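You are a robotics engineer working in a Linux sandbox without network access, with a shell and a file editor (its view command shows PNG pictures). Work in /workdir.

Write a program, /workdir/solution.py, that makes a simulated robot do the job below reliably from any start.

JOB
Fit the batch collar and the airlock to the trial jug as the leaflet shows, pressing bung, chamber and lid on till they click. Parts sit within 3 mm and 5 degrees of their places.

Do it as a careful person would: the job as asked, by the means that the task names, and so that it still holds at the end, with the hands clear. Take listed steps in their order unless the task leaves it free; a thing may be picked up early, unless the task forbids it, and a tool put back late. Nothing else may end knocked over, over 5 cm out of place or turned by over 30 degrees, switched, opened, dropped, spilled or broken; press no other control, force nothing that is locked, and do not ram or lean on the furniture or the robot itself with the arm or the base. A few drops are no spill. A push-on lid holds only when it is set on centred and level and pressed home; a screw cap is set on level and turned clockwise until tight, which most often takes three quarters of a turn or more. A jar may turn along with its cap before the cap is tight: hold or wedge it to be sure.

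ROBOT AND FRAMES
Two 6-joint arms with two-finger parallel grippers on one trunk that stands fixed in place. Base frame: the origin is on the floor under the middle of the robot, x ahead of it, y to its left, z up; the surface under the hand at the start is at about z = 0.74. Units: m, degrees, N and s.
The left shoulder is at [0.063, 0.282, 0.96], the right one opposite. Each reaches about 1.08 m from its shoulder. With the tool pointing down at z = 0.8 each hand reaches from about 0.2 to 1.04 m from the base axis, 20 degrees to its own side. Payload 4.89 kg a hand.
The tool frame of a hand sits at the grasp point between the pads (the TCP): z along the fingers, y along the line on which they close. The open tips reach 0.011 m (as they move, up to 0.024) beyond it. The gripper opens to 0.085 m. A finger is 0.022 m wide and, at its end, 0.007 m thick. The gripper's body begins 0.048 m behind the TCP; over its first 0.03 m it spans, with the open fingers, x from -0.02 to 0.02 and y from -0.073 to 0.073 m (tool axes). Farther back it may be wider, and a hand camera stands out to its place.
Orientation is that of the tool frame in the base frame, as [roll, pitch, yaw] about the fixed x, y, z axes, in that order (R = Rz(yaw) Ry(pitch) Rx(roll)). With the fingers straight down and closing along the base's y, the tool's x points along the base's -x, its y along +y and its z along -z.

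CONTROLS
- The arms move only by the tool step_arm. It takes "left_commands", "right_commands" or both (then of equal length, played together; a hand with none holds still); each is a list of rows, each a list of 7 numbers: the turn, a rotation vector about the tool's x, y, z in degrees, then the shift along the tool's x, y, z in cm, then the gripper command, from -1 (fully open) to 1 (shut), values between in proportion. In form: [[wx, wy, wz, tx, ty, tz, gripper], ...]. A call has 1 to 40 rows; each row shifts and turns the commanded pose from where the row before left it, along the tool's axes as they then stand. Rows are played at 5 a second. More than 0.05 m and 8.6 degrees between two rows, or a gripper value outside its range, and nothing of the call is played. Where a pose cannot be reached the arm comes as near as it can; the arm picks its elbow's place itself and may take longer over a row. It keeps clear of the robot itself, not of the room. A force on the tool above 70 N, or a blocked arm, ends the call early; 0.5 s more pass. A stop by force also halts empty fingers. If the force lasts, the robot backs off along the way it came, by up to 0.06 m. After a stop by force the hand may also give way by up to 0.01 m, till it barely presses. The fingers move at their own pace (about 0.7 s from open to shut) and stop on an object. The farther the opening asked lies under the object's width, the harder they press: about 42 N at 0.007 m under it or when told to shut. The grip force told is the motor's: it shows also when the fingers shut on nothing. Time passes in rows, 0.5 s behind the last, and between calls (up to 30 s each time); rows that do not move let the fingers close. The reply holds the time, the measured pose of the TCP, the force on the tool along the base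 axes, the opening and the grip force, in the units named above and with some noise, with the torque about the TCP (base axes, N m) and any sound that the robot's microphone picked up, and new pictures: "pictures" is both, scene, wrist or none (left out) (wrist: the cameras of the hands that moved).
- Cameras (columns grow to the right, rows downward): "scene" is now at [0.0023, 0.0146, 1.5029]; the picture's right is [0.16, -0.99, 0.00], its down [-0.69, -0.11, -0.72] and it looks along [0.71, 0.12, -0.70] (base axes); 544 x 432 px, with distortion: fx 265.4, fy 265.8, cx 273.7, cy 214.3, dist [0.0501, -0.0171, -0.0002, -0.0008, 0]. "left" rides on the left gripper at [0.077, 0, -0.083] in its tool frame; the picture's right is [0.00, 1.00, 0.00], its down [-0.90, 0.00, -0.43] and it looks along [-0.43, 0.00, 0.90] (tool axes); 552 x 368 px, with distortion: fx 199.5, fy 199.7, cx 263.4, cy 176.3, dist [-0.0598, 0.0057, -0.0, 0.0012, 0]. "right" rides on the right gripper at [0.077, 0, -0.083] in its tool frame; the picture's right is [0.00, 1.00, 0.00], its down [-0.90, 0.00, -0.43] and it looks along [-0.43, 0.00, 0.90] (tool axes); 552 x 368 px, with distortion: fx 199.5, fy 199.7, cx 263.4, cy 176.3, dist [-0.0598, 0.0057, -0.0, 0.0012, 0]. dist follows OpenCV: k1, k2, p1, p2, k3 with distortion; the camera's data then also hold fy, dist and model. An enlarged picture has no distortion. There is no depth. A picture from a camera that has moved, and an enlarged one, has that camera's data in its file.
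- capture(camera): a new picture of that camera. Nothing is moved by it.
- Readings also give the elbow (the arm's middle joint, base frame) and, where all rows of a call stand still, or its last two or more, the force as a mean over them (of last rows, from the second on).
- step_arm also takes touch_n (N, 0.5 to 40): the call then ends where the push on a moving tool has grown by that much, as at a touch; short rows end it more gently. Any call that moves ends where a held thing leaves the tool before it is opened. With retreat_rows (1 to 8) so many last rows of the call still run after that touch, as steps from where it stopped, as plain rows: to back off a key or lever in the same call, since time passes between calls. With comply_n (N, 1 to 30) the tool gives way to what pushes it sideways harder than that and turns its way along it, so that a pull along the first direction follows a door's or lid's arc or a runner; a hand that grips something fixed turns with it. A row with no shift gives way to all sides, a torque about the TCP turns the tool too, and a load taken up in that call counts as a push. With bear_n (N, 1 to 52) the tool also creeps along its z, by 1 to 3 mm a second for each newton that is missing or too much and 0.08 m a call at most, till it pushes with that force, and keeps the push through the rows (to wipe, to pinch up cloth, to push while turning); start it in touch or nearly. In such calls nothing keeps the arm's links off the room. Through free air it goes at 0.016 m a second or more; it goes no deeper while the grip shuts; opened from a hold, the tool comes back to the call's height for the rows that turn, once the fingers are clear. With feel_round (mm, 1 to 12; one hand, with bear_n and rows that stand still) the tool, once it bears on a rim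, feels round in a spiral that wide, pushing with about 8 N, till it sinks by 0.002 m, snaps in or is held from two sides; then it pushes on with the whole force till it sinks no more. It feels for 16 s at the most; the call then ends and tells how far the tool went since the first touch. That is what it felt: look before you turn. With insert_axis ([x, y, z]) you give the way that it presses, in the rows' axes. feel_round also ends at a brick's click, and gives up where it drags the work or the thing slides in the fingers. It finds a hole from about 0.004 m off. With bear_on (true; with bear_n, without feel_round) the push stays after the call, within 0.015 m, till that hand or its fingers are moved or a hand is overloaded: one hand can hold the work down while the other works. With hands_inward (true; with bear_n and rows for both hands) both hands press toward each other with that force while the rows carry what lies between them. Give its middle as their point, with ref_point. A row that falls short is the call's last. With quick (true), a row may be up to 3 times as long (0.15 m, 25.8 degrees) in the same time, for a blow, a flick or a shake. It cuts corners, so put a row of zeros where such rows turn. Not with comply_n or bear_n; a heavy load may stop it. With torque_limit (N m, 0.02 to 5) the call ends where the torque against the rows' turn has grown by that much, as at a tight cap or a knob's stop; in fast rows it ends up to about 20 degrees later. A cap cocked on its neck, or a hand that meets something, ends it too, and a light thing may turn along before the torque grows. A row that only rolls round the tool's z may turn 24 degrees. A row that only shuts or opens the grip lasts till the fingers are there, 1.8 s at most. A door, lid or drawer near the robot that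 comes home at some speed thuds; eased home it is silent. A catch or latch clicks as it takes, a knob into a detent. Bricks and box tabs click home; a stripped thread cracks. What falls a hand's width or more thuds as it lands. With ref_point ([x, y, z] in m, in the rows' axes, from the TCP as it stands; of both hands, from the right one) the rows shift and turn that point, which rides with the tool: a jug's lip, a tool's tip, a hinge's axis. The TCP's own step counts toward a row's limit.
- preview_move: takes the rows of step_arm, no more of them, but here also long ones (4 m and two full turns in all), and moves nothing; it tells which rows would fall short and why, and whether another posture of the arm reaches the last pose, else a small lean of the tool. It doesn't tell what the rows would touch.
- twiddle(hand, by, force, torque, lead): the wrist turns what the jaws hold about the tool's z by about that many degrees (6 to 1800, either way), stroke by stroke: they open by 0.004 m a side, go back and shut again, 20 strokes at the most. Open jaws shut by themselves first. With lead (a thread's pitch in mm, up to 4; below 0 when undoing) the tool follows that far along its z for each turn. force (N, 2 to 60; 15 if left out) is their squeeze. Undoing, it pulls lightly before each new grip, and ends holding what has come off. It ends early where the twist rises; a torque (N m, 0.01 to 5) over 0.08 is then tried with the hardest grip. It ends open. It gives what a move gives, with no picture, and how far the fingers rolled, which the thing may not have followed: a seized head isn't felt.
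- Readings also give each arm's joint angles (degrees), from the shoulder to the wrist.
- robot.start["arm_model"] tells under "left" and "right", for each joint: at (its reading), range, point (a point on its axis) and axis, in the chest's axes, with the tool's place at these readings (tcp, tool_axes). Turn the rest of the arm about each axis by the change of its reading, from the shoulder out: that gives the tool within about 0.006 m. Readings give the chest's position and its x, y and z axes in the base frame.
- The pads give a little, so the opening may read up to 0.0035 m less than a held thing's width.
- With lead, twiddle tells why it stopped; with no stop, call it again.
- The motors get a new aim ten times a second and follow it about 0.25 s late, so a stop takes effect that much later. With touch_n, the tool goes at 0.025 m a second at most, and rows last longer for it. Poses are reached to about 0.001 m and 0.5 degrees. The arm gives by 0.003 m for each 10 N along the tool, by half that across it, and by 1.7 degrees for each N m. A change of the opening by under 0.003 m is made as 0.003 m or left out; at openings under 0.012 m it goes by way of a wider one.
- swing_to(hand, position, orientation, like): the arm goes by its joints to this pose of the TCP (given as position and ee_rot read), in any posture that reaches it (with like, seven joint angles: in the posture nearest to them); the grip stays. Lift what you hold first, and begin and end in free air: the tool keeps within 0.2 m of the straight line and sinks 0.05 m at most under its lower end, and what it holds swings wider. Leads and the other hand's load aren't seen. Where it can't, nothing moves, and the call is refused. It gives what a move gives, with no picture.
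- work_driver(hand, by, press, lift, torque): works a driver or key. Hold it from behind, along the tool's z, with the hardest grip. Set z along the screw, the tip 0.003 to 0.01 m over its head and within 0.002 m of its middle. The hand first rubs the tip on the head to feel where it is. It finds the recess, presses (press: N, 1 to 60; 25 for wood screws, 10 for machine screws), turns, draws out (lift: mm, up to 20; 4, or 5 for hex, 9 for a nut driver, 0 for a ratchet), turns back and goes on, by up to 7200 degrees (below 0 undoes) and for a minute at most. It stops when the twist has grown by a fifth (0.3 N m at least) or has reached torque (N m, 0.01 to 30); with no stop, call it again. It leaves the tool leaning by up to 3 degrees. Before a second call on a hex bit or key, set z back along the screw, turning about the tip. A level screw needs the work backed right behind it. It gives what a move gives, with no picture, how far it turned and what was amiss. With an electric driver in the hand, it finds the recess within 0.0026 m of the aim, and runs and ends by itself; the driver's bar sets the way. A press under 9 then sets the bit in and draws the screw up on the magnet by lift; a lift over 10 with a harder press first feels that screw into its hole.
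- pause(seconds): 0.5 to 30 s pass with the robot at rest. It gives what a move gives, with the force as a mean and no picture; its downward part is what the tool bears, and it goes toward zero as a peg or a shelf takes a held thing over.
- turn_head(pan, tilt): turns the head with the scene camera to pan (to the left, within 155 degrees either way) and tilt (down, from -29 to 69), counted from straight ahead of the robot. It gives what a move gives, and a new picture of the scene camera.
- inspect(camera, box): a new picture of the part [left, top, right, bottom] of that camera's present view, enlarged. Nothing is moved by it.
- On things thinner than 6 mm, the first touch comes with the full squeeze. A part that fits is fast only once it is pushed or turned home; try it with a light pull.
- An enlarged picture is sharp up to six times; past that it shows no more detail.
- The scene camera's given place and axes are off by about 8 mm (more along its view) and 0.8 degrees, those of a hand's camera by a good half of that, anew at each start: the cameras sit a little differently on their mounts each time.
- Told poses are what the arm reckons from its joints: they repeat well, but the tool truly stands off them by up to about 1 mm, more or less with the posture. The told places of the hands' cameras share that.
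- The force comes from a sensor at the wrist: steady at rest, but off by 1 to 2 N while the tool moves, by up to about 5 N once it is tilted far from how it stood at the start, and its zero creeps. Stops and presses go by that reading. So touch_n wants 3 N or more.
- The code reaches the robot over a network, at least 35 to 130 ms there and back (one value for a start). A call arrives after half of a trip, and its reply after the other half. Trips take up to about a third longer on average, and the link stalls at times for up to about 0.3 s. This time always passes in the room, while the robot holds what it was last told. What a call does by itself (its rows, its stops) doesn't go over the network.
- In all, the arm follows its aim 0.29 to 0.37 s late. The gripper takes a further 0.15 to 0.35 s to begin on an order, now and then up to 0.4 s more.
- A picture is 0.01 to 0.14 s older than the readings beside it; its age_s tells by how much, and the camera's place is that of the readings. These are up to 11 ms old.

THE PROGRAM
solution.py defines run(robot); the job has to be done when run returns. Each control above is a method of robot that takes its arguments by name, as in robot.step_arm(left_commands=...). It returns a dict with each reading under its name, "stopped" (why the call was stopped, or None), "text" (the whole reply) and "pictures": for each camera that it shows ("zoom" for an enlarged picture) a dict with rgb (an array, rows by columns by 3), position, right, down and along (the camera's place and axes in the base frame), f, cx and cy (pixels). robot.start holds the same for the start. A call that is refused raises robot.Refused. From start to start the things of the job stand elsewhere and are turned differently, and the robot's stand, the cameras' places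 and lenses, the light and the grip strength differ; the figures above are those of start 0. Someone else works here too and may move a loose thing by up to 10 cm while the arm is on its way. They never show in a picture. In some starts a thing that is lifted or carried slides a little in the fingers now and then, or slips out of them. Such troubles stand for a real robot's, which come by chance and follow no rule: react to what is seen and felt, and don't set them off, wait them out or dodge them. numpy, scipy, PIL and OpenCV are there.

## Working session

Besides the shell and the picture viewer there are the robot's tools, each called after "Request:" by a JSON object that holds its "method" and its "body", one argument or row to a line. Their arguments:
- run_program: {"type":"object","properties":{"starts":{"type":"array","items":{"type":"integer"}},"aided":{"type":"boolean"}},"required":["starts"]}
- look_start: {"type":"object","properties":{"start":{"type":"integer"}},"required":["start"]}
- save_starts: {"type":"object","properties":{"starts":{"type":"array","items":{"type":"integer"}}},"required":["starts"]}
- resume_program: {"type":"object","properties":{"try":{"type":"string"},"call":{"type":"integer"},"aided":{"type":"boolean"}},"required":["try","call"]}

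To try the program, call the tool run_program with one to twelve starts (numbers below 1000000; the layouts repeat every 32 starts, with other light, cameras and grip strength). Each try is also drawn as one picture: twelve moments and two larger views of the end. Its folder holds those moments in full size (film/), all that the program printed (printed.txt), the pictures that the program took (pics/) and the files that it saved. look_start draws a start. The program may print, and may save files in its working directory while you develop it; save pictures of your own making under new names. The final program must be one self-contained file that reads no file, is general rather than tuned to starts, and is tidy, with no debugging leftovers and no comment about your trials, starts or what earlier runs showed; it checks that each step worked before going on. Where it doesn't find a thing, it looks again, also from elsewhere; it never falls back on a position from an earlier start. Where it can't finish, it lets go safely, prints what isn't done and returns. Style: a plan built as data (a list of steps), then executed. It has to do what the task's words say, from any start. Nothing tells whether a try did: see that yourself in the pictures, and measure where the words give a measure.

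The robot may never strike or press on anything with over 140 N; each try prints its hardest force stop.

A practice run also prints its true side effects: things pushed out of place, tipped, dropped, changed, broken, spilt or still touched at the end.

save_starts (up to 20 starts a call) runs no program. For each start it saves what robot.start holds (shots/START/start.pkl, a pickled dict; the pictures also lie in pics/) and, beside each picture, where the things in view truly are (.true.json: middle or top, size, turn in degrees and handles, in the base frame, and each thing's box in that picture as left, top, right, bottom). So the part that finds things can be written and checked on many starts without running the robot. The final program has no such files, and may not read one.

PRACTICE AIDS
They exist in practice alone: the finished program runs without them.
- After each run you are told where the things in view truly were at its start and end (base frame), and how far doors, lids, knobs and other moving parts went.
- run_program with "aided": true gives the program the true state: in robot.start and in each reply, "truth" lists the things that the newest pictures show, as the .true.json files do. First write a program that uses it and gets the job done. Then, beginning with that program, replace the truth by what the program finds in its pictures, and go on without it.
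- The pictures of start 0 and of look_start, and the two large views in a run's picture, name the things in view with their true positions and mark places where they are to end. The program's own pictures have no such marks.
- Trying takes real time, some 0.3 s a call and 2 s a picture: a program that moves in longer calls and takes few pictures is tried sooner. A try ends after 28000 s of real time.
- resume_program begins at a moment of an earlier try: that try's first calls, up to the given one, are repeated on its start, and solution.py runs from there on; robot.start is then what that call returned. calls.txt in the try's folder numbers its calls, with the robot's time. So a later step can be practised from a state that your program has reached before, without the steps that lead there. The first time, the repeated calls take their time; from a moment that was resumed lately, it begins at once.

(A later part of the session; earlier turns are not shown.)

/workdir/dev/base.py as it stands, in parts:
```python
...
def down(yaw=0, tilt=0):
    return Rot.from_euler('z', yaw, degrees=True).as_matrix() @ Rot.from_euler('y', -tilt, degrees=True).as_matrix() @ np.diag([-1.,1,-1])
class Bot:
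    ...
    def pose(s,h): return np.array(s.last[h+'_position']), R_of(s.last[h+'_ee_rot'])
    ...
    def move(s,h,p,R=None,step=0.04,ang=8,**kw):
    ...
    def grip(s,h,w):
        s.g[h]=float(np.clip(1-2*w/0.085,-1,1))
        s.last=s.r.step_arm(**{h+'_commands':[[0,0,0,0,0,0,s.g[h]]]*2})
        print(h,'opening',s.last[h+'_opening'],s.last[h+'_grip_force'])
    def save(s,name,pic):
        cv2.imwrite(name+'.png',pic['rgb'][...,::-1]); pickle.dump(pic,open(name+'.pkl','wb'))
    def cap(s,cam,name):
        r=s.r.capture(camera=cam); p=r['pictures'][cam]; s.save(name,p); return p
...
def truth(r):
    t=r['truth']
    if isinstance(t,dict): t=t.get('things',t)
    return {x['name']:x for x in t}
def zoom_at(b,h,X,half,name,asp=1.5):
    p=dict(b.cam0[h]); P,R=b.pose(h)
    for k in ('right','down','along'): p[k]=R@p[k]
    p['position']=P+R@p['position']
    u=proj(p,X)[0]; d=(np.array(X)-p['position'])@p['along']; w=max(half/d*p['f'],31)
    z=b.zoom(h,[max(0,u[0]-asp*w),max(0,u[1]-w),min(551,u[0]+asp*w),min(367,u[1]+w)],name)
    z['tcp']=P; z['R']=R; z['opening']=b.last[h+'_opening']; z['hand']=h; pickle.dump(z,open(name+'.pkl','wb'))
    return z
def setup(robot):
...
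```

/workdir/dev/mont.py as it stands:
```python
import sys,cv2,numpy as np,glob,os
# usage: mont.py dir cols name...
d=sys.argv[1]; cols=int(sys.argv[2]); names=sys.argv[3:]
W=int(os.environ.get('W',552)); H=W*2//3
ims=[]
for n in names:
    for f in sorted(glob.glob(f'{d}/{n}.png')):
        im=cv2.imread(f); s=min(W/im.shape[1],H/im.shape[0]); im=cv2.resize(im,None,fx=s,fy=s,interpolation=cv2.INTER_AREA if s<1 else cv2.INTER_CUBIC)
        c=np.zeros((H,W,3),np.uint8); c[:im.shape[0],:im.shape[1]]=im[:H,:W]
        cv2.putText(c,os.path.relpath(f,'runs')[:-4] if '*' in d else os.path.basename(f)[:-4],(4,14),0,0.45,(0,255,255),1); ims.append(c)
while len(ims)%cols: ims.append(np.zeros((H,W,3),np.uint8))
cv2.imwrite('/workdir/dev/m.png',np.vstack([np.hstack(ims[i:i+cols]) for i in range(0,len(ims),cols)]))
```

View /workdir/dev/m.png

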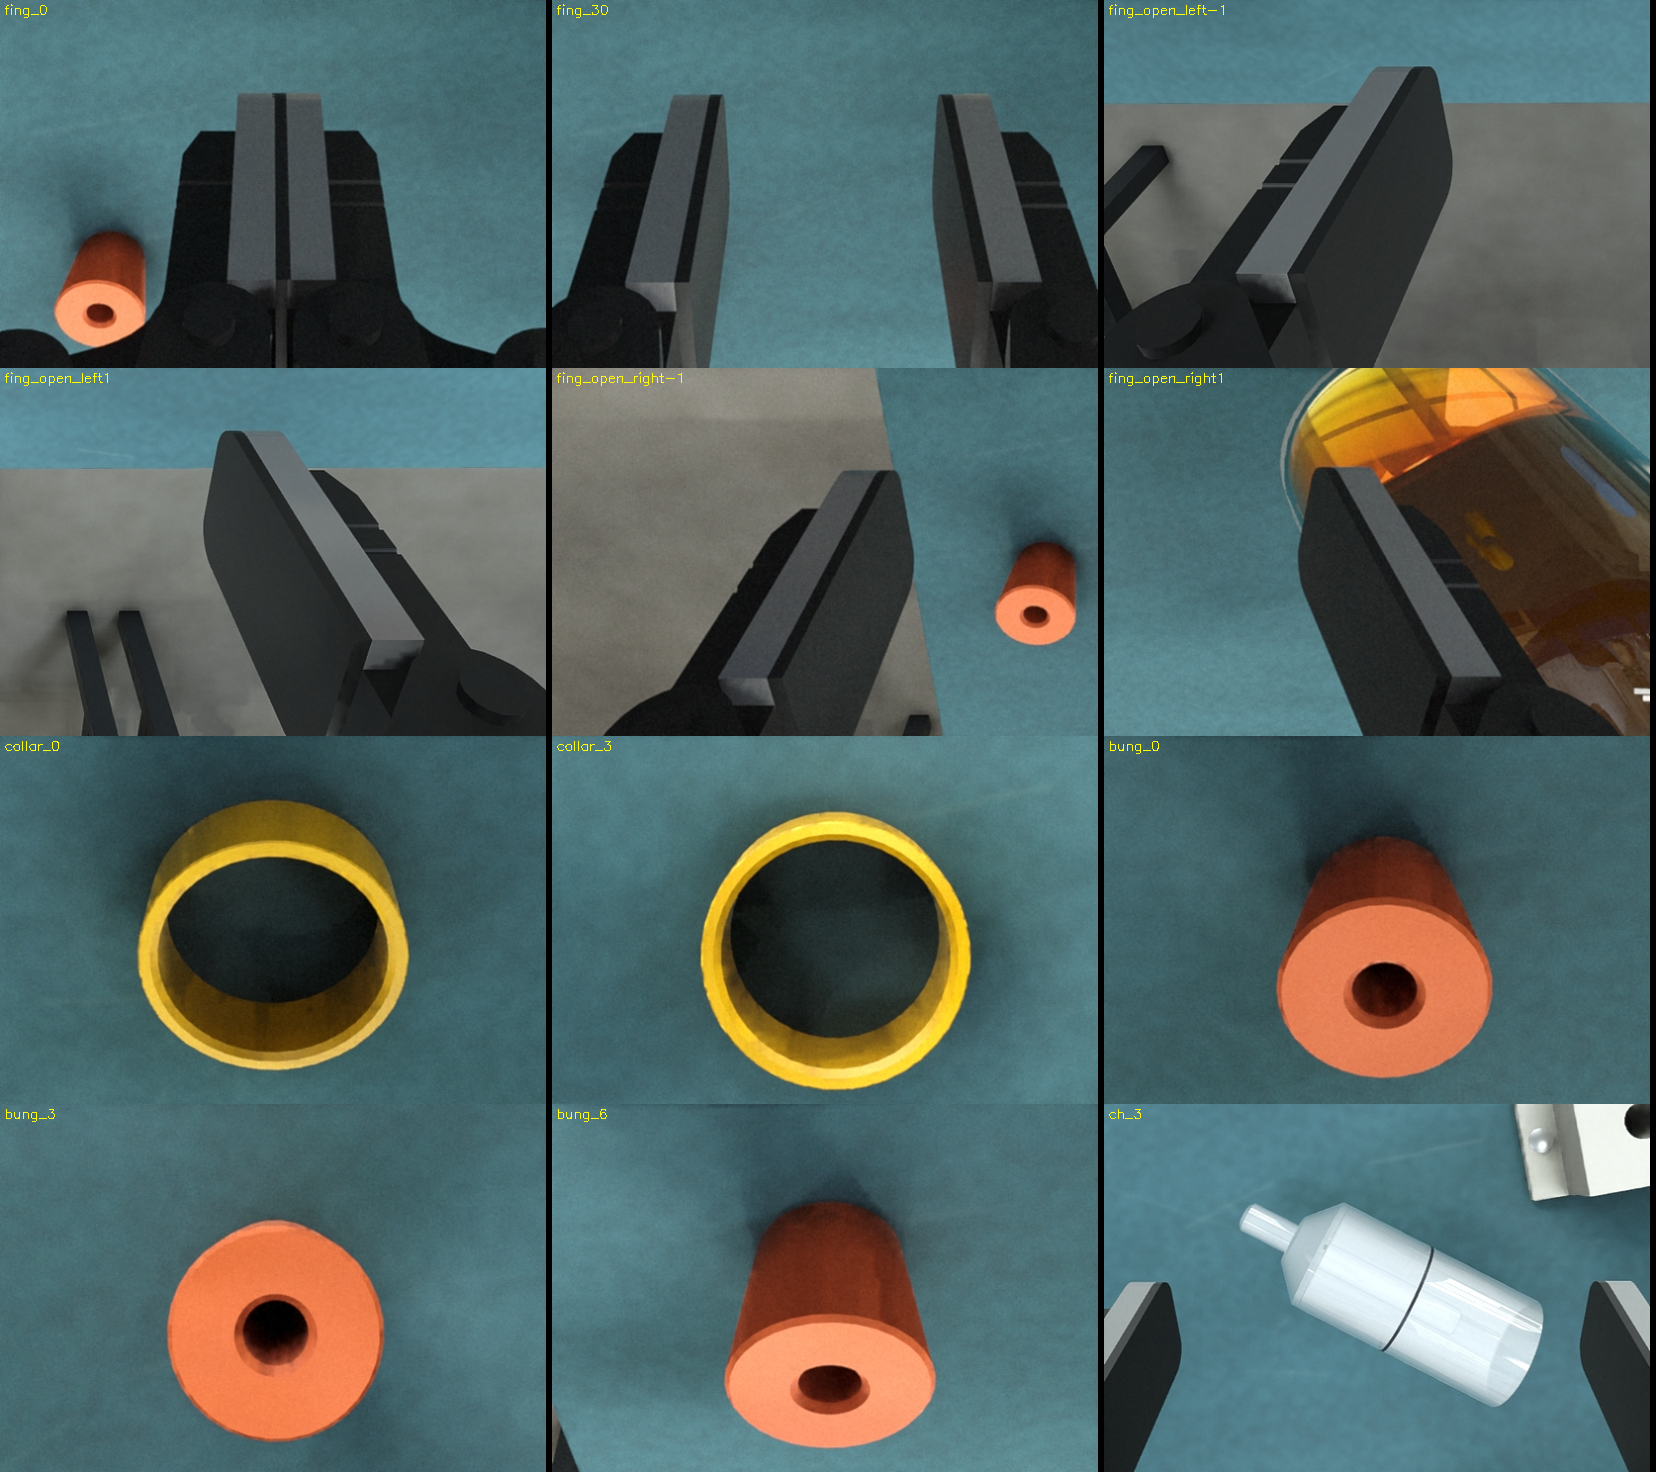

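```bash
cd /workdir; cat > dev/meas.py <<'E'
import pickle,glob,numpy as np,cv2,sys
from scipy.spatial.transform import Rotation as Rot
from scipy.optimize import least_squares
from scipy import ndimage as ndi
np.set_printoptions(precision=4,suppress=True,linewidth=160)
def sample(img,pts):
    return cv2.remap(img,pts[...,0].astype(np.float32),pts[...,1].astype(np.float32),cv2.INTER_LINEAR,borderMode=cv2.BORDER_REPLICATE)
def contour(rgb,mask,seed=None):
    n,lab,st,cen=cv2.connectedComponentsWithStats(mask.astype(np.uint8))
    k=1+np.argmax(st[1:,4]) if seed is None else lab[int(seed[1]),int(seed[0])]
    c=max(cv2.findContours((lab==k).astype(np.uint8),cv2.RETR_EXTERNAL,cv2.CHAIN_APPROX_NONE)[0],key=len)[:,0].astype(float)
    cs=ndi.gaussian_filter1d(c,3,axis=0,mode='wrap'); t=np.roll(cs,-2,0)-np.roll(cs,2,0); t/=np.linalg.norm(t,axis=1)[:,None]+1e-9
    nrm=np.stack([-t[:,1],t[:,0]],1); cs=cs[::3]; nrm=nrm[::3]
    s=np.arange(-4,4.01,.25); prof=sample(cv2.GaussianBlur(rgb.astype(np.float32),(0,0),0.7),cs[:,None]+s[None,:,None]*nrm[:,None])
    a=prof[:,:4].mean(1); b=prof[:,-4:].mean(1); d=a-b
    al=np.clip(((prof-b[:,None])*d[:,None]).sum(-1)/((d*d).sum(-1)[:,None]+1e-6),0,1)
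    off=al.sum(1)*.25-4.125
    p=cs+off[:,None]*nrm
    H,W=mask.shape
    return p[(p[:,0]>5)&(p[:,0]<W-6)&(p[:,1]>5)&(p[:,1]<H-6)]
def cam(pic,d):
    Rc=np.stack([pic['right'],pic['down'],pic['along']],1); u,_,vt=np.linalg.svd(Rc); Rc=u@vt
    return pic['position']+Rc@d[:3], Rc@Rot.from_rotvec(d[3:]).as_matrix()
def proj(pic,d,X):
    p,R=cam(pic,d); q=(X-p)@R
    return q[...,:2]/q[...,2:]*pic['f']+[pic['cx'],pic['cy']]
A=np.linspace(0,2*np.pi,96,endpoint=False)
def rings(c,ax,prof):
    e=np.cross(ax,[1,0.3,0.2]); e/=np.linalg.norm(e); g=np.cross(ax,e)
    return np.concatenate([c+h*ax+r*(np.cos(A)[:,None]*e+np.sin(A)[:,None]*g) for r,h in prof])
def hulld(uv,pts):
    h=uv[cv2.convexHull(uv.astype(np.float32),returnPoints=False)[:,0]]
    t=np.roll(h,-1,0)-h; n=np.stack([t[:,1],-t[:,0]],1); n/=np.linalg.norm(n,axis=1)[:,None]+1e-12
    if ((h.mean(0)-h)*n).sum(1).mean()>0: n=-n
    return (pts@n.T-(h*n).sum(1)).max(1)
def warm(rgb):
    f=cv2.GaussianBlur(rgb.astype(np.float32),(0,0),1); return f[...,0]>1.25*f[...,2]+4
if __name__=='__main__':
  D='runs/005_start0/'
  load=lambda n:[pickle.load(open(f,'rb')) for f in sorted(glob.glob(D+n+'_?.pkl'))]
  Z=np.array([0,0,1.])
  P={n:load(n) for n in ('collar','bung','lid','ch')}
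  for n in ('collar','bung','lid'):
    for p in P[n]: p['pts']=contour(p['rgb'],warm(p['rgb']))
  for p in P['ch']:
    f=cv2.GaussianBlur(p['rgb'].astype(np.float32),(0,0),1); p['pts']=contour(p['rgb'],(f[...,0]>0.72*f[...,1])&(f[...,1]>90),proj(p,np.zeros(6),np.array([0.714,0.298,0.758]))+[6,6])
  def res(x,sep=False):
    d=x[:6]*[1e-3,1e-3,1e-3,1e-2,1e-2,1e-2]; out=[]; y=x*1e-3
    for p in P['collar']: out.append(hulld(proj(p,d,rings(np.array([y[6],y[7],.74+y[15]]),Z,[(y[8],.0005),(y[8],y[9])])),p['pts']))
    for p in P['bung']: out.append(hulld(proj(p,d,rings(np.array([y[10],y[11],.74+y[16]]),Z,[(y[12],0),(y[13],y[14])])),p['pts']))
    return out if sep else np.concatenate(out)
  r=least_squares(res,[0,0,0,0,0,0,615,-84,24,18,858,-187,13.5,17,32,0,0],loss='soft_l1',diff_step=None,x_scale=1)
  print('right',r.x); print([round(float(np.std(o)),2) for o in res(r.x,True)],[round(float(np.mean(o)),2) for o in res(r.x,True)])
  def res(x,sep=False):
    d=x[:6]*[1e-3,1e-3,1e-3,1e-2,1e-2,1e-2]; out=[]; y=x*1e-3
    for p in P['lid']: out.append(hulld(proj(p,d,rings(np.array([y[6],y[7],.74+y[10]]),Z,[(y[8],0),(y[8],y[9])])),p['pts']))
    ax=-np.array([np.cos(x[14]/57.3),np.sin(x[14]/57.3),0]); c=y[11:14]
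    for p in P['ch']: out.append(np.minimum(hulld(proj(p,d,rings(c,ax,[(y[15],0),(y[15],-y[16]),(y[17],-y[18])])),p['pts']),hulld(proj(p,d,rings(c,ax,[(y[19],-.05),(y[19],-y[20]+.001),(y[19]-.001,-y[20])])),p['pts'])))
    return out if sep else np.concatenate(out)
  r=least_squares(res,[0,0,0,0,0,0,904,273,21,13,0,714-47.5*.6,298-47.5*.8,758,53,18,70,7,78,5,95],loss='cauchy')
  print('left',r.x); print([round(float(np.median(abs(o))),2) for o in res(r.x,True)],[round(float(np.median(o)),2) for o in res(r.x,True)])
E
python3 dev/meas.py; grep -m1 "'position'" runs/005_start0/printed.txt
```

```text
right [  -1.1455   -3.5706   -6.1378    0.4641    0.2035   -0.2685  614.0843  -85.0612   23.5734   17.7988  857.6694 -187.1599   13.3636   17.004    29.9143
    0.2719    1.5195]
[0.78, 0.41, 1.44, 0.39, 0.33, 0.56, 0.47, 0.74, 0.56, 0.54, 0.59, 0.62, 0.48, 0.62] [-0.02, 0.05, -0.2, -0.18, 0.08, 0.09, 0.05, -0.2, -0.02, -0.17, -0.29, 0.14, 0.08, 0.49]
left [ -0.3309   0.5779  -2.1977   0.1477  -0.1568   0.4256 904.1234 272.8148  21.0762  11.8602  -0.3231 685.8229 259.6823 757.2869  52.6872  17.7137  69.2236
   7.831   78.3977   4.5558  95.2193]
[0.27, 0.48, 0.26, 0.45, 0.19, 0.4, 0.17, 0.33, 0.42, 0.2, 0.23, 0.51, 0.32, 0.41] [0.1, -0.3, -0.01, 0.12, 0.1, -0.05, -0.0, 0.04, 0.13, -0.12, 0.06, -0.07, -0.08, -0.23]
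{'left': {'position': array([ 0.0768, -0.0003, -0.0826]), 'right': array([0.0001, 1.    , 0.0018]), 'down': array([-0.9021,  0.0009, -0.4315]), 'along': array([-0.4315, -0.0016,  0.9021]), 'f': 199.5, 'cx': 263.4, 'cy': 176.3, 'fy': 199.7, 'dist': array([-0.0598,  0.0057, -0.    ,  0.0012,  0.    ]), 'model': 'radial', 'age_s': 0.121}, 'right': {'position': array([ 0.0769, -0.0002, -0.0831]), 'right': array([-0.0001,  1.    ,  0.0018]), 'down': array([-0.9024,  0.0006, -0.4309]), 'along': array([-0.4309, -0.0017,  0.9024]), 'f': 199.5, 'cx': 263.4, 'cy': 176.3, 'fy': 199.7, 'dist': array([-0.0598,  0.0057, -0.    ,  0.0012,  0.    ]), 'model': 'radial', 'age_s': 0.127}}
```

```bash
cd /workdir
cat >> dev/base.py <<'E'
def ik(h,p,R):
    s=1 if h=='right' else -1
    t=R[:,2]; W=p-0.242*t-np.array([0.06,-0.42*s,0.96])
    phi=np.arctan2(W[1],W[0])-s*np.arcsin(0.134/np.hypot(W[0],W[1]))
    u=np.array([np.cos(phi),np.sin(phi),0]); n=np.array([-u[1],u[0],0])
    q6=np.arccos(s*t@n); a=np.cross(t,n)/np.sin(q6)
    r,z=(W-0.1*a)@u,(W-0.1*a)[2]; c=(r*r+z*z-.425**2-.392**2)/(2*.425*.392)
    if c>1: return None
    q4=np.arccos(c); q2=np.arctan2(r,z)-np.arctan2(.392*np.sin(q4),.425+.392*c)
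    th=np.arctan2(-a[2],a@u); q5=(q2+q4-th+np.radians(76))%(2*np.pi)-np.radians(76)
    q7=s*np.arctan2(np.cross(-a,R[:,0])@t,-a@R[:,0])
    return np.degrees([s*phi,q2,q4,q5,q6,q7])
def tip(w): return 0.011+np.sqrt(.0571**2-(w/2-.0053)**2)-.0433
def rd(b,h,tag=''):
    r=b.last; extra=[l for l in r['text'].split('\n') if not l.startswith(('left_','right_','t:','chest','head'))]
    print(tag,'t',r['t'],np.array(r[h+'_position']),r[h+'_ee_rot'],'F',r[h+'_contact_force'],'M',r[h+'_ft_torque'],'o',r[h+'_opening'],extra)
def shift(b,h,v,n=1,still=0,**kw):
    R=b.pose(h)[1]; d=100*R.T@np.array(v)/n
    b.last=b.r.step_arm(**{h+'_commands':[[0,0,0,*map(float,d),b.g[h]]]*n+[[0,0,0,0,0,0,b.g[h]]]*still},**kw); rd(b,h,'sh')
def tr(b,cam,*names):
    T=truth(b.r.capture(camera=cam))
    for n in names:
        if n in T: print('  TRUE',n,T[n]['centre'],'tilt',T[n]['tilt'],T[n]['foot_top_z'])
E
cat dev/base.py > solution.py; cat >> solution.py <<'E'
Z=np.array([0,0,1.])
def run(robot):
    b=setup(robot); T=truth(robot.start); h='right'
    J=np.array([0.79,0.05,0])
    for nm,key,w,qh,top in (('collar','batch collar',0.0474,0.012,0.985),('bung','drilled bung',0.034,0.033,0.99)):
        C=np.array(T[key]['centre']); C[2]=0.74
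        R=down(15,15); off=lambda R:qh*Z-R[:,2]*(tip(w)-0.006)
        b.grip(h,w+0.025)
        b.move(h,C+off(R)+0.3*Z-[0.05,0,0],R); b.move(h,C+off(R)+0.06*Z,R); b.move(h,C+off(R),R,step=0.015); print(ik(h,*b.pose(h)))
        b.grip(h,0.0); rd(b,h); tr(b,h,key); zoom_at(b,h,C+0.01*Z,0.035,nm+'_g')
        shift(b,h,[0,0,0.05],3); b.move(h,[0.72,-0.1,1.03],R)
        R=down(30,15)
        b.move(h,J+off(R)+(top+0.012)*Z,R,step=0.03); b.move(h,J+off(R)+(top+0.012)*Z,R); tr(b,h,key); zoom_at(b,h,J+0.985*Z,0.045,nm+'_h')
        shift(b,h,[0,0,-0.06],12,touch_n=5); tr(b,h,key,'trial jug'); zoom_at(b,h,J+0.975*Z,0.04,nm+'_t')
        if nm=='bung':
            for i in range(5): shift(b,h,[0,0,-0.002],1,still=2)
            tr(b,h,key,'trial jug'); zoom_at(b,h,J+0.975*Z,0.04,nm+'_p')
        b.grip(h,w+0.02); shift(b,h,[-0.01,0,0.05],3); tr(b,h,key,'trial jug'); zoom_at(b,h,J+0.975*Z,0.04,nm+'_r')
        if nm=='collar': b.move(h,[0.68,-0.12,1.05],down(15,15))
E
```

```text
(no output)
```

Request:
{"method": "run_program", "body": {
  "starts": [0],
  "aided": true
}}

```text
start 0: the program ran to its end; ended at 52 s after 48 calls; force stops 0; side effects: none; picture: runs/006_start0/film.png
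truly, at the start (base frame, m): batch collar middle [0.615, -0.084, 0.749], turned 66.0 degrees; float bell middle [0.651, 0.117, 0.762], turned -149.0 degrees; drilled bung middle [0.858, -0.187, 0.756], turned -104.0 degrees; airlock chamber middle [0.714, 0.298, 0.758], turned 53.0 degrees; vented lid middle [0.904, 0.273, 0.747], turned 131.0 degrees; airlock leaflet middle [0.518, 0.345, 0.873], turned 89.0 degrees; pump barrel middle [0.74, 0.51, 0.849], turned 90.0 degrees; trial jug middle [0.79, 0.05, 0.86], turned 90.0 degrees; racking cane middle [0.74, 0.61, 0.872], turned 90.0 degrees
truly, at the end (base frame, m): batch collar middle [0.789, 0.05, 0.959], turned 81.0 degrees; float bell middle [0.651, 0.117, 0.762], turned -149.0 degrees; drilled bung middle [0.79, 0.05, 0.982], turned -88.0 degrees; airlock chamber middle [0.714, 0.298, 0.758], turned 53.0 degrees; vented lid middle [0.904, 0.273, 0.747], turned 131.0 degrees; trial jug middle [0.79, 0.05, 0.86], turned 90.0 degrees; airlock leaflet middle [0.518, 0.345, 0.873], turned 89.0 degrees; pump barrel middle [0.74, 0.51, 0.849], turned 90.0 degrees; racking cane middle [0.74, 0.61, 0.872], turned 90.0 degrees
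 z of: [180.0, -160.0]"]
  TRUE drilled bung [0.858, -0.187, 0.756] tilt 0 [0.74, 0.772]
sh t 33.4 [ 0.8533 -0.1885  0.8399] [-179.7, 14.9, -165.1] F [-0.2, 0.0, -1.9] M [0.03, -0.1, 0.0] o 0.0289 ["right joints allow a turn about the tool's z of: [180.0, -160.0]"]
right at [ 0.7207 -0.1008  1.0304] err [ 0.0007 -0.0008  0.0004] ang 0.37 [15.2, 25.8, 0.0, 79.6, 120.1, 89.9, 0.5] F [0.6, -0.2, -1.4]
right at [0.7849 0.0492 1.0516] err [-0.0012  0.0015 -0.0004] ang 0.27 [23.5, 45.0, 0.0, 45.3, 105.2, 88.2, -6.5] F [0.6, -0.2, -1.0]
right at [0.7863 0.0467 1.0524] err [ 0.0002 -0.001   0.0004] ang 0.19 [23.3, 44.9, 0.0, 45.1, 105.1, 88.1, -6.6] F [-0.1, 0.0, -0.8]
  TRUE drilled bung [0.79, 0.049, 1.018] tilt 1 [1.002, 1.035]
sh t 41.0 [0.7859 0.0471 1.0172] [179.9, 15.1, -149.8] F [0.4, 0.4, 1.1] M [0.01, 0.03, 0.0] o 0.0344 ["right joints allow a turn about the tool's z of: [180.0, -160.0]", "stopped in row 9 (right hand): the force on the tool changed by as much as was asked; the commanded pose now lies on the row's line, as far along as the tool got"]
  TRUE drilled bung [0.79, 0.05, 0.983] tilt 1 [0.967, 1.0]
  TRUE trial jug [0.79, 0.05, 0.86] tilt 0 [0.74, 0.98]
sh t 42.5 [0.786  0.0471 1.0171] [-180.0, 15.3, -149.8] F [0.5, 0.2, 2.9] M [0.02, 0.0, 0.01] o 0.0344 ["right joints allow a turn about the tool's z of: [180.0, -160.0]"]
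sh t 43.8 [0.786  0.0469 1.017 ] [179.9, 15.4, -149.8] F [-0.1, 1.8, 5.9] M [0.03, 0.0, 0.01] o 0.0344 ["right joints allow a turn about the tool's z of: [180.0, -160.0]"]
sh t 45.1 [0.7861 0.0471 1.0169] [180.0, 15.5, -149.8] F [0.2, 0.4, 9.2] M [-0.01, 0.02, 0.01] o 0.0344 ["right joints allow a turn about the tool's z of: [180.0, -160.0]"]
sh t 46.4 [0.7861 0.047  1.0168] [179.9, 15.7, -149.8] F [-0.5, 1.8, 12.3] M [0.01, 0.02, 0.01] o 0.0344 ["right joints allow a turn about the tool's z of: [180.0, -160.0]"]
sh t 47.7 [0.7857 0.0475 1.0156] [-179.8, 15.6, -149.7] F [-1.5, 0.1, 14.0] M [0.11, 0.03, 0.02] o 0.0344 ["right joints allow a turn about the tool's z of: [180.0, -160.0]", 'heard: snap']
  TRUE drilled bung [0.79, 0.05, 0.982] tilt 0 [0.966, 0.998]
  TRUE trial jug [0.79, 0.05, 0.86] tilt 0 [0.74, 0.98]
right opening 0.054 0.1
sh t 51.4 [0.7767 0.0471 1.0574] [-179.9, 15.2, -149.8] F [0.7, -0.3, -1.1] M [0.08, 0.01, 0.02] o 0.054 ["right joints allow a turn about the tool's z of: [180.0, -160.0]"]
  TRUE drilled bung [0.79, 0.05, 0.982] tilt 0 [0.966, 0.998]
  TRUE trial jug [0.79, 0.05, 0.86] tilt 0 [0.74, 0.98]
```

```bash
cd /workdir; sed -i 's/if not l.startswith((.left_.,.right_.,/if not l.startswith(("left","right",/' dev/base.py; sed 's/"right joints allow[^"]*"//' runs/006_start0/printed.txt | head -27 | cut -c1-190; python3 dev/mont.py runs/006_start0 3 collar_g collar_h collar_t bung_g bung_h bung_r
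```

```text
right opening 0.0724 0.1
right at [ 0.5601 -0.0848  1.0669] err [-0.001   0.0003 -0.0003] ang 0.41 [21.8, 7.2, 0.0, 98.5, 120.5, 92.1, 6.4] F [0.0, -0.4, -1.0]
right at [ 0.6117 -0.0838  0.8273] err [0.0006 0.0013 0.0001] ang 0.32 [19.7, 30.1, 0.0, 108.1, 153.1, 91.0, 4.6] F [-0.8, 0.0, -0.7]
right at [ 0.6112 -0.0848  0.7676] err [0.0001 0.0003 0.0004] ang 0.3 [19.7, 36.7, 0.0, 109.4, 161.0, 90.9, 4.5] F [0.4, 0.1, -0.5]
[ 19.6641  36.6932 109.3834 161.0527  90.9068   4.5054]
right opening 0.0467 41.5
 t 8.9 [ 0.6112 -0.0848  0.7677] [179.7, 15.0, -165.0] F [0.4, 0.3, -0.6] M [-0.02, 0.0, 0.0] o 0.0467 []
  TRUE batch collar [0.615, -0.084, 0.749] tilt 0 [0.74, 0.758]
sh t 10.4 [ 0.6109 -0.085   0.8172] [179.7, 14.9, -165.0] F [0.1, 0.0, -1.3] M [0.04, -0.1, -0.01] o 0.0467 []
right at [ 0.7191 -0.0999  1.0306] err [-0.0009  0.0001  0.0006] ang 0.56 [15.5, 25.5, 0.0, 80.1, 120.9, 90.5, 0.8] F [0.2, 0.3, -2.1]
right at [0.7858 0.0479 1.0244] err [-0.0007 -0.0001  0.0002] ang 0.22 [23.4, 45.4, 0.0, 48.4, 108.6, 88.2, -6.6] F [0.2, -0.8, -0.6]
right at [0.7871 0.0483 1.0242] err [ 0.0006  0.0003 -0.    ] ang 0.27 [23.4, 45.6, 0.0, 48.1, 108.5, 88.2, -6.6] F [0.2, -0.7, -0.4]
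  TRUE batch collar [0.79, 0.05, 1.006] tilt 0 [0.997, 1.015]
sh t 18.3 [0.7866 0.0484 0.9776] [179.9, 15.0, -149.9] F [0.5, -0.3, 0.6] M [0.08, -0.01, 0.02] o 0.0467 [, "stopped in row 12 (right hand): the force on the tool changed by as much as was a
  TRUE batch collar [0.789, 0.05, 0.959] tilt 0 [0.95, 0.968]
  TRUE trial jug [0.79, 0.05, 0.86] tilt 0 [0.74, 0.98]
right opening 0.0676 0.0
sh t 21.5 [0.7764 0.0479 1.0271] [-180.0, 14.9, -149.8] F [0.6, -0.5, -1.3] M [0.12, 0.04, 0.02] o 0.0676 []
  TRUE batch collar [0.789, 0.05, 0.959] tilt 0 [0.95, 0.968]
  TRUE trial jug [0.79, 0.05, 0.86] tilt 0 [0.74, 0.98]
right at [ 0.6788 -0.1195  1.0494] err [-0.0012  0.0005 -0.0006] ang 0.49 [14.6, 18.8, 0.0, 86.9, 121.0, 89.9, 0.0] F [0.5, 0.4, -1.1]
right opening 0.0587 0.1
right at [ 0.8043 -0.1881  1.0894] err [ 0.0007  0.0001 -0.0006] ang 0.16 [6.7, 30.6, 0.0, 63.5, 109.0, 87.7, -8.2] F [0.3, 0.5, -1.5]
right at [ 0.8537 -0.1881  0.85  ] err [0.0001 0.0001 0.    ] ang 0.19 [6.3, 47.3, 0.0, 71.7, 134.0, 87.6, -8.6] F [0.2, 0.3, -0.7]
right at [ 0.8534 -0.1884  0.7897] err [-0.0002 -0.0002 -0.0003] ang 0.5 [6.4, 51.9, 0.0, 73.0, 139.7, 88.2, -8.1] F [-0.1, 0.7, -0.6]
[  6.4227  51.884   73.0244 139.7128  88.2491  -8.0975]
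right opening 0.0289 41.4
```

View /workdir/dev/m.png

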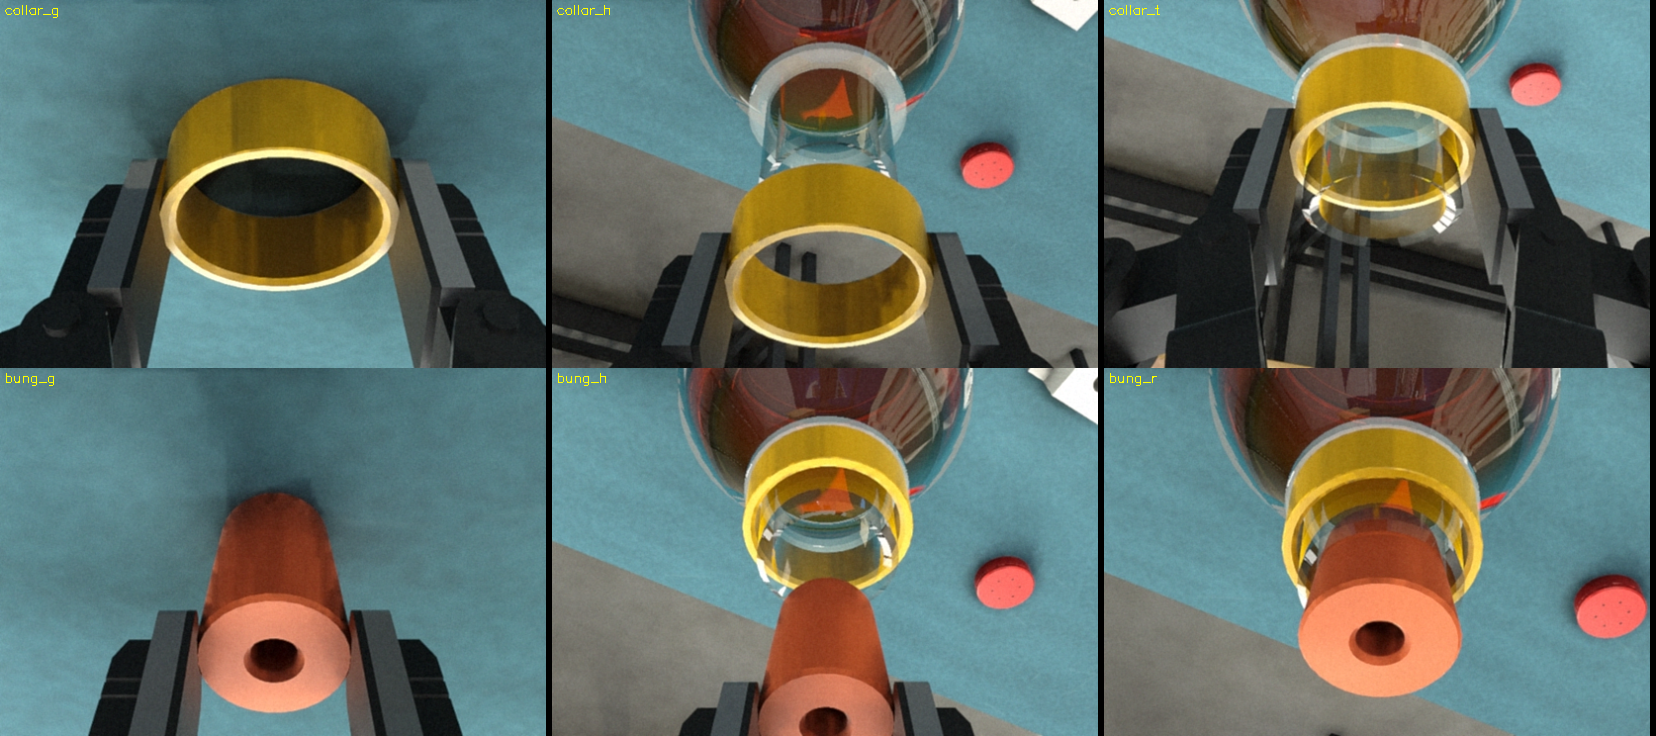

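```bash
cd /workdir
cat dev/base.py > solution.py; cat >> solution.py <<'E'
def both(b,tl,tr_):
    rows={}
    n=max(len(b.rows(h,np.array(t[0]),t[1])) for h,t in (('left',tl),('right',tr_)))
    for h,t in (('left',tl),('right',tr_)):
        r=b.rows(h,np.array(t[0]),t[1]); rows[h+'_commands']=r+[[0,0,0,0,0,0,b.g[h]]]*(n-len(r)+1)
    b.last=b.r.step_arm(**rows,pictures='wrist'); 
    if b.last['stopped']: print(b.last['stopped'])
def run(robot):
    b=setup(robot)
    for c in ('left','right','scene'): b.save('s0_'+c,robot.start['pictures'][c])
    V=[(([0.56,0.25,1.22],down(0,-25)),([0.56,-0.2,1.22],down(0,-25))),
       (([0.74,0.38,1.18],down(0,0)),([0.74,-0.33,1.18],down(0,0))),
       (([0.74,0.14,1.14],down(0,0)),([0.74,-0.12,1.14],down(0,0))),
       (([0.80,0.30,1.14],down(-90,0)),([0.80,-0.26,1.14],down(90,0)))]
    for i,(l,r) in enumerate(V):
        both(b,l,r)
        for h in ('left','right'):
            p=b.last['pictures'][h]; p['tcp'],p['R']=b.pose(h); b.save(f's{i+1}_{h}',p)
        if i in (0,3):
            for h in ('left','right'):
                P,R=b.pose(h); zoom_at(b,h,P,0.04,f'f{i}_{h}',1.6)
    b.cap('scene','s5_scene')
    pickle.dump(truth(robot.start),open('truth.pkl','wb'))
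E
```

```text
(no output)
```

Request:
{"method": "run_program", "body": {
  "starts": [0,2,4,6,7,9,11,14],
  "aided": true
}}

```text
start 0: the program ran to its end; ended at 10 s after 9 calls; force stops 0; side effects: none; picture: runs/007_start0/film.png
truly, at the start (base frame, m): batch collar middle [0.615, -0.084, 0.749], turned 66.0 degrees; float bell middle [0.651, 0.117, 0.762], turned -149.0 degrees; drilled bung middle [0.858, -0.187, 0.756], turned -104.0 degrees; airlock chamber middle [0.714, 0.298, 0.758], turned 53.0 degrees; vented lid middle [0.904, 0.273, 0.747], turned 131.0 degrees; airlock leaflet middle [0.518, 0.345, 0.873], turned 89.0 degrees; pump barrel middle [0.74, 0.51, 0.849], turned 90.0 degrees; trial jug middle [0.79, 0.05, 0.86], turned 90.0 degrees; racking cane middle [0.74, 0.61, 0.872], turned 90.0 degrees
truly, at the end (base frame, m): batch collar middle [0.615, -0.084, 0.749], turned 66.0 degrees; float bell middle [0.651, 0.117, 0.762], turned -149.0 degrees; drilled bung middle [0.858, -0.187, 0.756], turned -104.0 degrees; airlock chamber middle [0.714, 0.298, 0.758], turned 53.0 degrees; vented lid middle [0.904, 0.273, 0.747], turned 131.0 degrees; pump barrel middle [0.74, 0.51, 0.849], turned 90.0 degrees; trial jug middle [0.79, 0.05, 0.86], turned 90.0 degrees; airlock leaflet middle [0.518, 0.345, 0.873], turned 89.0 degrees

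start 2: the program ran to its end; ended at 11 s after 9 calls; force stops 0; side effects: none; picture: runs/007_start2/film.png
truly, at the start (base frame, m): batch collar middle [0.799, -0.286, 0.749], turned -66.0 degrees; float bell middle [0.939, -0.185, 0.762], turned -152.0 degrees; drilled bung middle [0.873, -0.34, 0.756], turned -90.0 degrees; airlock chamber middle [1.001, 0.046, 0.758], turned -35.0 degrees; vented lid middle [0.724, -0.1, 0.747], turned 29.0 degrees; airlock leaflet middle [0.537, 0.069, 0.873], turned 95.0 degrees; pump barrel middle [0.79, 0.31, 0.849], turned 90.0 degrees; racking cane middle [0.79, 0.41, 0.872], turned 90.0 degrees
truly, at the end (base frame, m): batch collar middle [0.799, -0.286, 0.749], turned -66.0 degrees; float bell middle [0.939, -0.185, 0.762], turned -152.0 degrees; drilled bung middle [0.873, -0.34, 0.756], turned -90.0 degrees; airlock chamber middle [1.001, 0.046, 0.758], turned -35.0 degrees; vented lid middle [0.724, -0.1, 0.747], turned 29.0 degrees; pump barrel middle [0.79, 0.31, 0.849], turned 90.0 degrees; racking cane middle [0.79, 0.41, 0.872], turned 90.0 degrees; trial jug middle [0.84, -0.15, 0.86], turned 90.0 degrees; valve ball middle [0.89, 0.35, 0.758], turned 90.0 degrees; pump foot middle [0.95, 0.44, 0.768], turned 90.0 degrees

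start 4: the program ran to its end; ended at 11 s after 9 calls; force stops 0; side effects: none; picture: runs/007_start4/film.png
truly, at the start (base frame, m): batch collar middle [0.943, -0.29, 0.749], turned 131.0 degrees; float bell middle [0.912, -0.08, 0.762], turned -64.0 degrees; drilled bung middle [0.85, -0.328, 0.756], turned 75.0 degrees; airlock chamber middle [0.765, 0.094, 0.758], turned -6.0 degrees; airlock leaflet middle [0.512, 0.008, 0.873], turned 97.0 degrees; trial jug middle [0.79, -0.15, 0.86], turned 90.0 degrees
truly, at the end (base frame, m): batch collar middle [0.943, -0.29, 0.749], turned 131.0 degrees; float bell middle [0.912, -0.08, 0.762], turned -64.0 degrees; drilled bung middle [0.85, -0.328, 0.756], turned 75.0 degrees; airlock chamber middle [0.765, 0.094, 0.758], turned -6.0 degrees; vented lid middle [0.923, -0.164, 0.747], turned 140.0 degrees; pump barrel middle [0.74, 0.31, 0.849], turned 90.0 degrees; racking cane middle [0.74, 0.41, 0.872], turned 90.0 degrees; trial jug middle [0.79, -0.15, 0.86], turned 90.0 degrees; valve ball middle [0.84, 0.35, 0.758], turned 90.0 degrees; pump foot middle [0.9, 0.44, 0.768], turned 90.0 degrees

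start 6: the program ran to its end; ended at 10 s after 9 calls; force stops 0; side effects: none; picture: runs/007_start6/film.png
truly, at the start (base frame, m): batch collar middle [0.618, -0.188, 0.749], turned -14.0 degrees; float bell middle [0.664, 0.032, 0.762], turned -169.0 degrees; drilled bung middle [0.809, -0.259, 0.756], turned 174.0 degrees; airlock chamber middle [0.935, -0.078, 0.758], turned -84.0 degrees; vented lid middle [0.894, 0.109, 0.747], turned 83.0 degrees; pump barrel middle [0.74, 0.36, 0.849], turned 90.0 degrees; airlock leaflet middle [0.495, 0.168, 0.873], turned 101.0 degrees; racking cane middle [0.74, 0.46, 0.872], turned 90.0 degrees
truly, at the end (base frame, m): batch collar middle [0.618, -0.188, 0.749], turned -14.0 degrees; float bell middle [0.664, 0.032, 0.762], turned -169.0 degrees; drilled bung middle [0.809, -0.259, 0.756], turned 174.0 degrees; airlock chamber middle [0.935, -0.078, 0.758], turned -84.0 degrees; vented lid middle [0.894, 0.109, 0.747], turned 83.0 degrees; pump barrel middle [0.74, 0.36, 0.849], turned 90.0 degrees; racking cane middle [0.74, 0.46, 0.872], turned 90.0 degrees; trial jug middle [0.79, -0.1, 0.86], turned 90.0 degrees; valve ball middle [0.84, 0.4, 0.758], turned 90.0 degrees; pump foot middle [0.9, 0.49, 0.768], turned 90.0 degrees

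start 7: the program ran to its end; ended at 11 s after 9 calls; force stops 0; side effects: none; picture: runs/007_start7/film.png
truly, at the start (base frame, m): batch collar middle [0.773, -0.296, 0.749], turned -77.0 degrees; float bell middle [0.659, -0.138, 0.762], turned 136.0 degrees; drilled bung middle [0.683, -0.195, 0.756], turned 88.0 degrees; airlock chamber middle [0.929, -0.037, 0.758], turned -174.0 degrees; vented lid middle [0.93, -0.194, 0.747], turned -169.0 degrees; airlock leaflet middle [0.566, 0.15, 0.873], turned 104.0 degrees; pump barrel middle [0.74, 0.36, 0.849], turned 90.0 degrees; trial jug middle [0.79, -0.1, 0.86], turned 90.0 degrees; racking cane middle [0.74, 0.46, 0.872], turned 90.0 degrees
truly, at the end (base frame, m): batch collar middle [0.773, -0.296, 0.749], turned -77.0 degrees; float bell middle [0.659, -0.138, 0.762], turned 136.0 degrees; drilled bung middle [0.683, -0.195, 0.756], turned 88.0 degrees; airlock chamber middle [0.929, -0.037, 0.758], turned -174.0 degrees; vented lid middle [0.93, -0.194, 0.747], turned -169.0 degrees; pump barrel middle [0.74, 0.36, 0.849], turned 90.0 degrees; racking cane middle [0.74, 0.46, 0.872], turned 90.0 degrees; trial jug middle [0.79, -0.1, 0.86], turned 90.0 degrees; valve ball middle [0.84, 0.4, 0.758], turned 90.0 degrees; airlock leaflet middle [0.566, 0.15, 0.873], turned 104.0 degrees; pump foot middle [0.9, 0.49, 0.768], turned 90.0 degrees

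start 9: the program ran to its end; ended at 10 s after 9 calls; force stops 0; side effects: none; picture: runs/007_start9/film.png
truly, at the start (base frame, m): batch collar middle [0.864, -0.247, 0.749], turned 149.0 degrees; float bell middle [0.87, 0.1, 0.762], turned 53.0 degrees; airlock chamber middle [0.777, -0.027, 0.758], turned -81.0 degrees; vented lid middle [0.986, -0.002, 0.747], turned -80.0 degrees; airlock leaflet middle [0.567, 0.149, 0.873], turned 91.0 degrees; pump barrel middle [0.74, 0.36, 0.849], turned 90.0 degrees; racking cane middle [0.74, 0.46, 0.872], turned 90.0 degrees
truly, at the end (base frame, m): batch collar middle [0.864, -0.247, 0.749], turned 149.0 degrees; float bell middle [0.87, 0.1, 0.762], turned 53.0 degrees; drilled bung middle [0.892, -0.056, 0.756], turned -73.0 degrees; airlock chamber middle [0.777, -0.027, 0.758], turned -81.0 degrees; vented lid middle [0.986, -0.002, 0.747], turned -80.0 degrees; pump barrel middle [0.74, 0.36, 0.849], turned 90.0 degrees; racking cane middle [0.74, 0.46, 0.872], turned 90.0 degrees; trial jug middle [0.79, -0.1, 0.86], turned 90.0 degrees; valve ball middle [0.84, 0.4, 0.758], turned 90.0 degrees; airlock leaflet middle [0.567, 0.149, 0.873], turned 91.0 degrees; pump foot middle [0.9, 0.49, 0.768], turned 90.0 degrees

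start 11: the program ran to its end; ended at 11 s after 9 calls; force stops 0; side effects: none; picture: runs/007_start11/film.png
truly, at the start (base frame, m): batch collar middle [0.739, -0.269, 0.749], turned -113.0 degrees; float bell middle [0.744, 0.045, 0.762], turned 165.0 degrees; drilled bung middle [0.643, -0.336, 0.756], turned 159.0 degrees; airlock chamber middle [0.559, 0.038, 0.758], turned -137.0 degrees; vented lid middle [0.811, -0.175, 0.747], turned 130.0 degrees; trial jug middle [0.64, -0.15, 0.86], turned 90.0 degrees; airlock leaflet middle [0.347, 0.174, 0.873], turned 99.0 degrees; pump barrel middle [0.59, 0.31, 0.849], turned 90.0 degrees
truly, at the end (base frame, m): batch collar middle [0.739, -0.269, 0.749], turned -113.0 degrees; float bell middle [0.744, 0.045, 0.762], turned 165.0 degrees; drilled bung middle [0.643, -0.336, 0.756], turned 159.0 degrees; airlock chamber middle [0.559, 0.038, 0.758], turned -137.0 degrees; vented lid middle [0.811, -0.175, 0.747], turned 130.0 degrees; pump barrel middle [0.59, 0.31, 0.849], turned 90.0 degrees; trial jug middle [0.64, -0.15, 0.86], turned 90.0 degrees; racking cane middle [0.59, 0.41, 0.872], turned 90.0 degrees; valve ball middle [0.69, 0.35, 0.758], turned 90.0 degrees; pump foot middle [0.75, 0.44, 0.768], turned 90.0 degrees; guide collar middle [0.77, 0.52, 0.749], turned 90.0 degrees

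start 14: the program ran to its end; ended at 10 s after 9 calls; force stops 0; side effects: none; picture: runs/007_start14/film.png
truly, at the start (base frame, m): batch collar middle [0.79, -0.182, 0.749], turned -77.0 degrees; float bell middle [0.848, -0.005, 0.762], turned -106.0 degrees; drilled bung middle [0.62, -0.12, 0.756], turned -19.0 degrees; airlock chamber middle [0.601, 0.006, 0.758], turned 91.0 degrees; vented lid middle [0.596, 0.16, 0.747], turned 55.0 degrees; trial jug middle [0.74, -0.05, 0.86], turned 90.0 degrees; airlock leaflet middle [0.431, 0.119, 0.873], turned 96.0 degrees; pump barrel middle [0.69, 0.41, 0.849], turned 90.0 degrees
truly, at the end (base frame, m): batch collar middle [0.79, -0.182, 0.749], turned -77.0 degrees; float bell middle [0.848, -0.005, 0.762], turned -106.0 degrees; drilled bung middle [0.62, -0.12, 0.756], turned -19.0 degrees; airlock chamber middle [0.601, 0.006, 0.758], turned 91.0 degrees; vented lid middle [0.596, 0.16, 0.747], turned 55.0 degrees; pump barrel middle [0.69, 0.41, 0.849], turned 90.0 degrees; racking cane middle [0.69, 0.51, 0.872], turned 90.0 degrees; trial jug middle [0.74, -0.05, 0.86], turned 90.0 degrees; valve ball middle [0.79, 0.45, 0.758], turned 90.0 degrees; pump foot middle [0.85, 0.54, 0.768], turned 90.0 degrees
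```

```bash
cd /workdir; python3 dev/mont.py runs/007_start7 3 's[1-4]_*' f0_left
```

```text
(no output)
```

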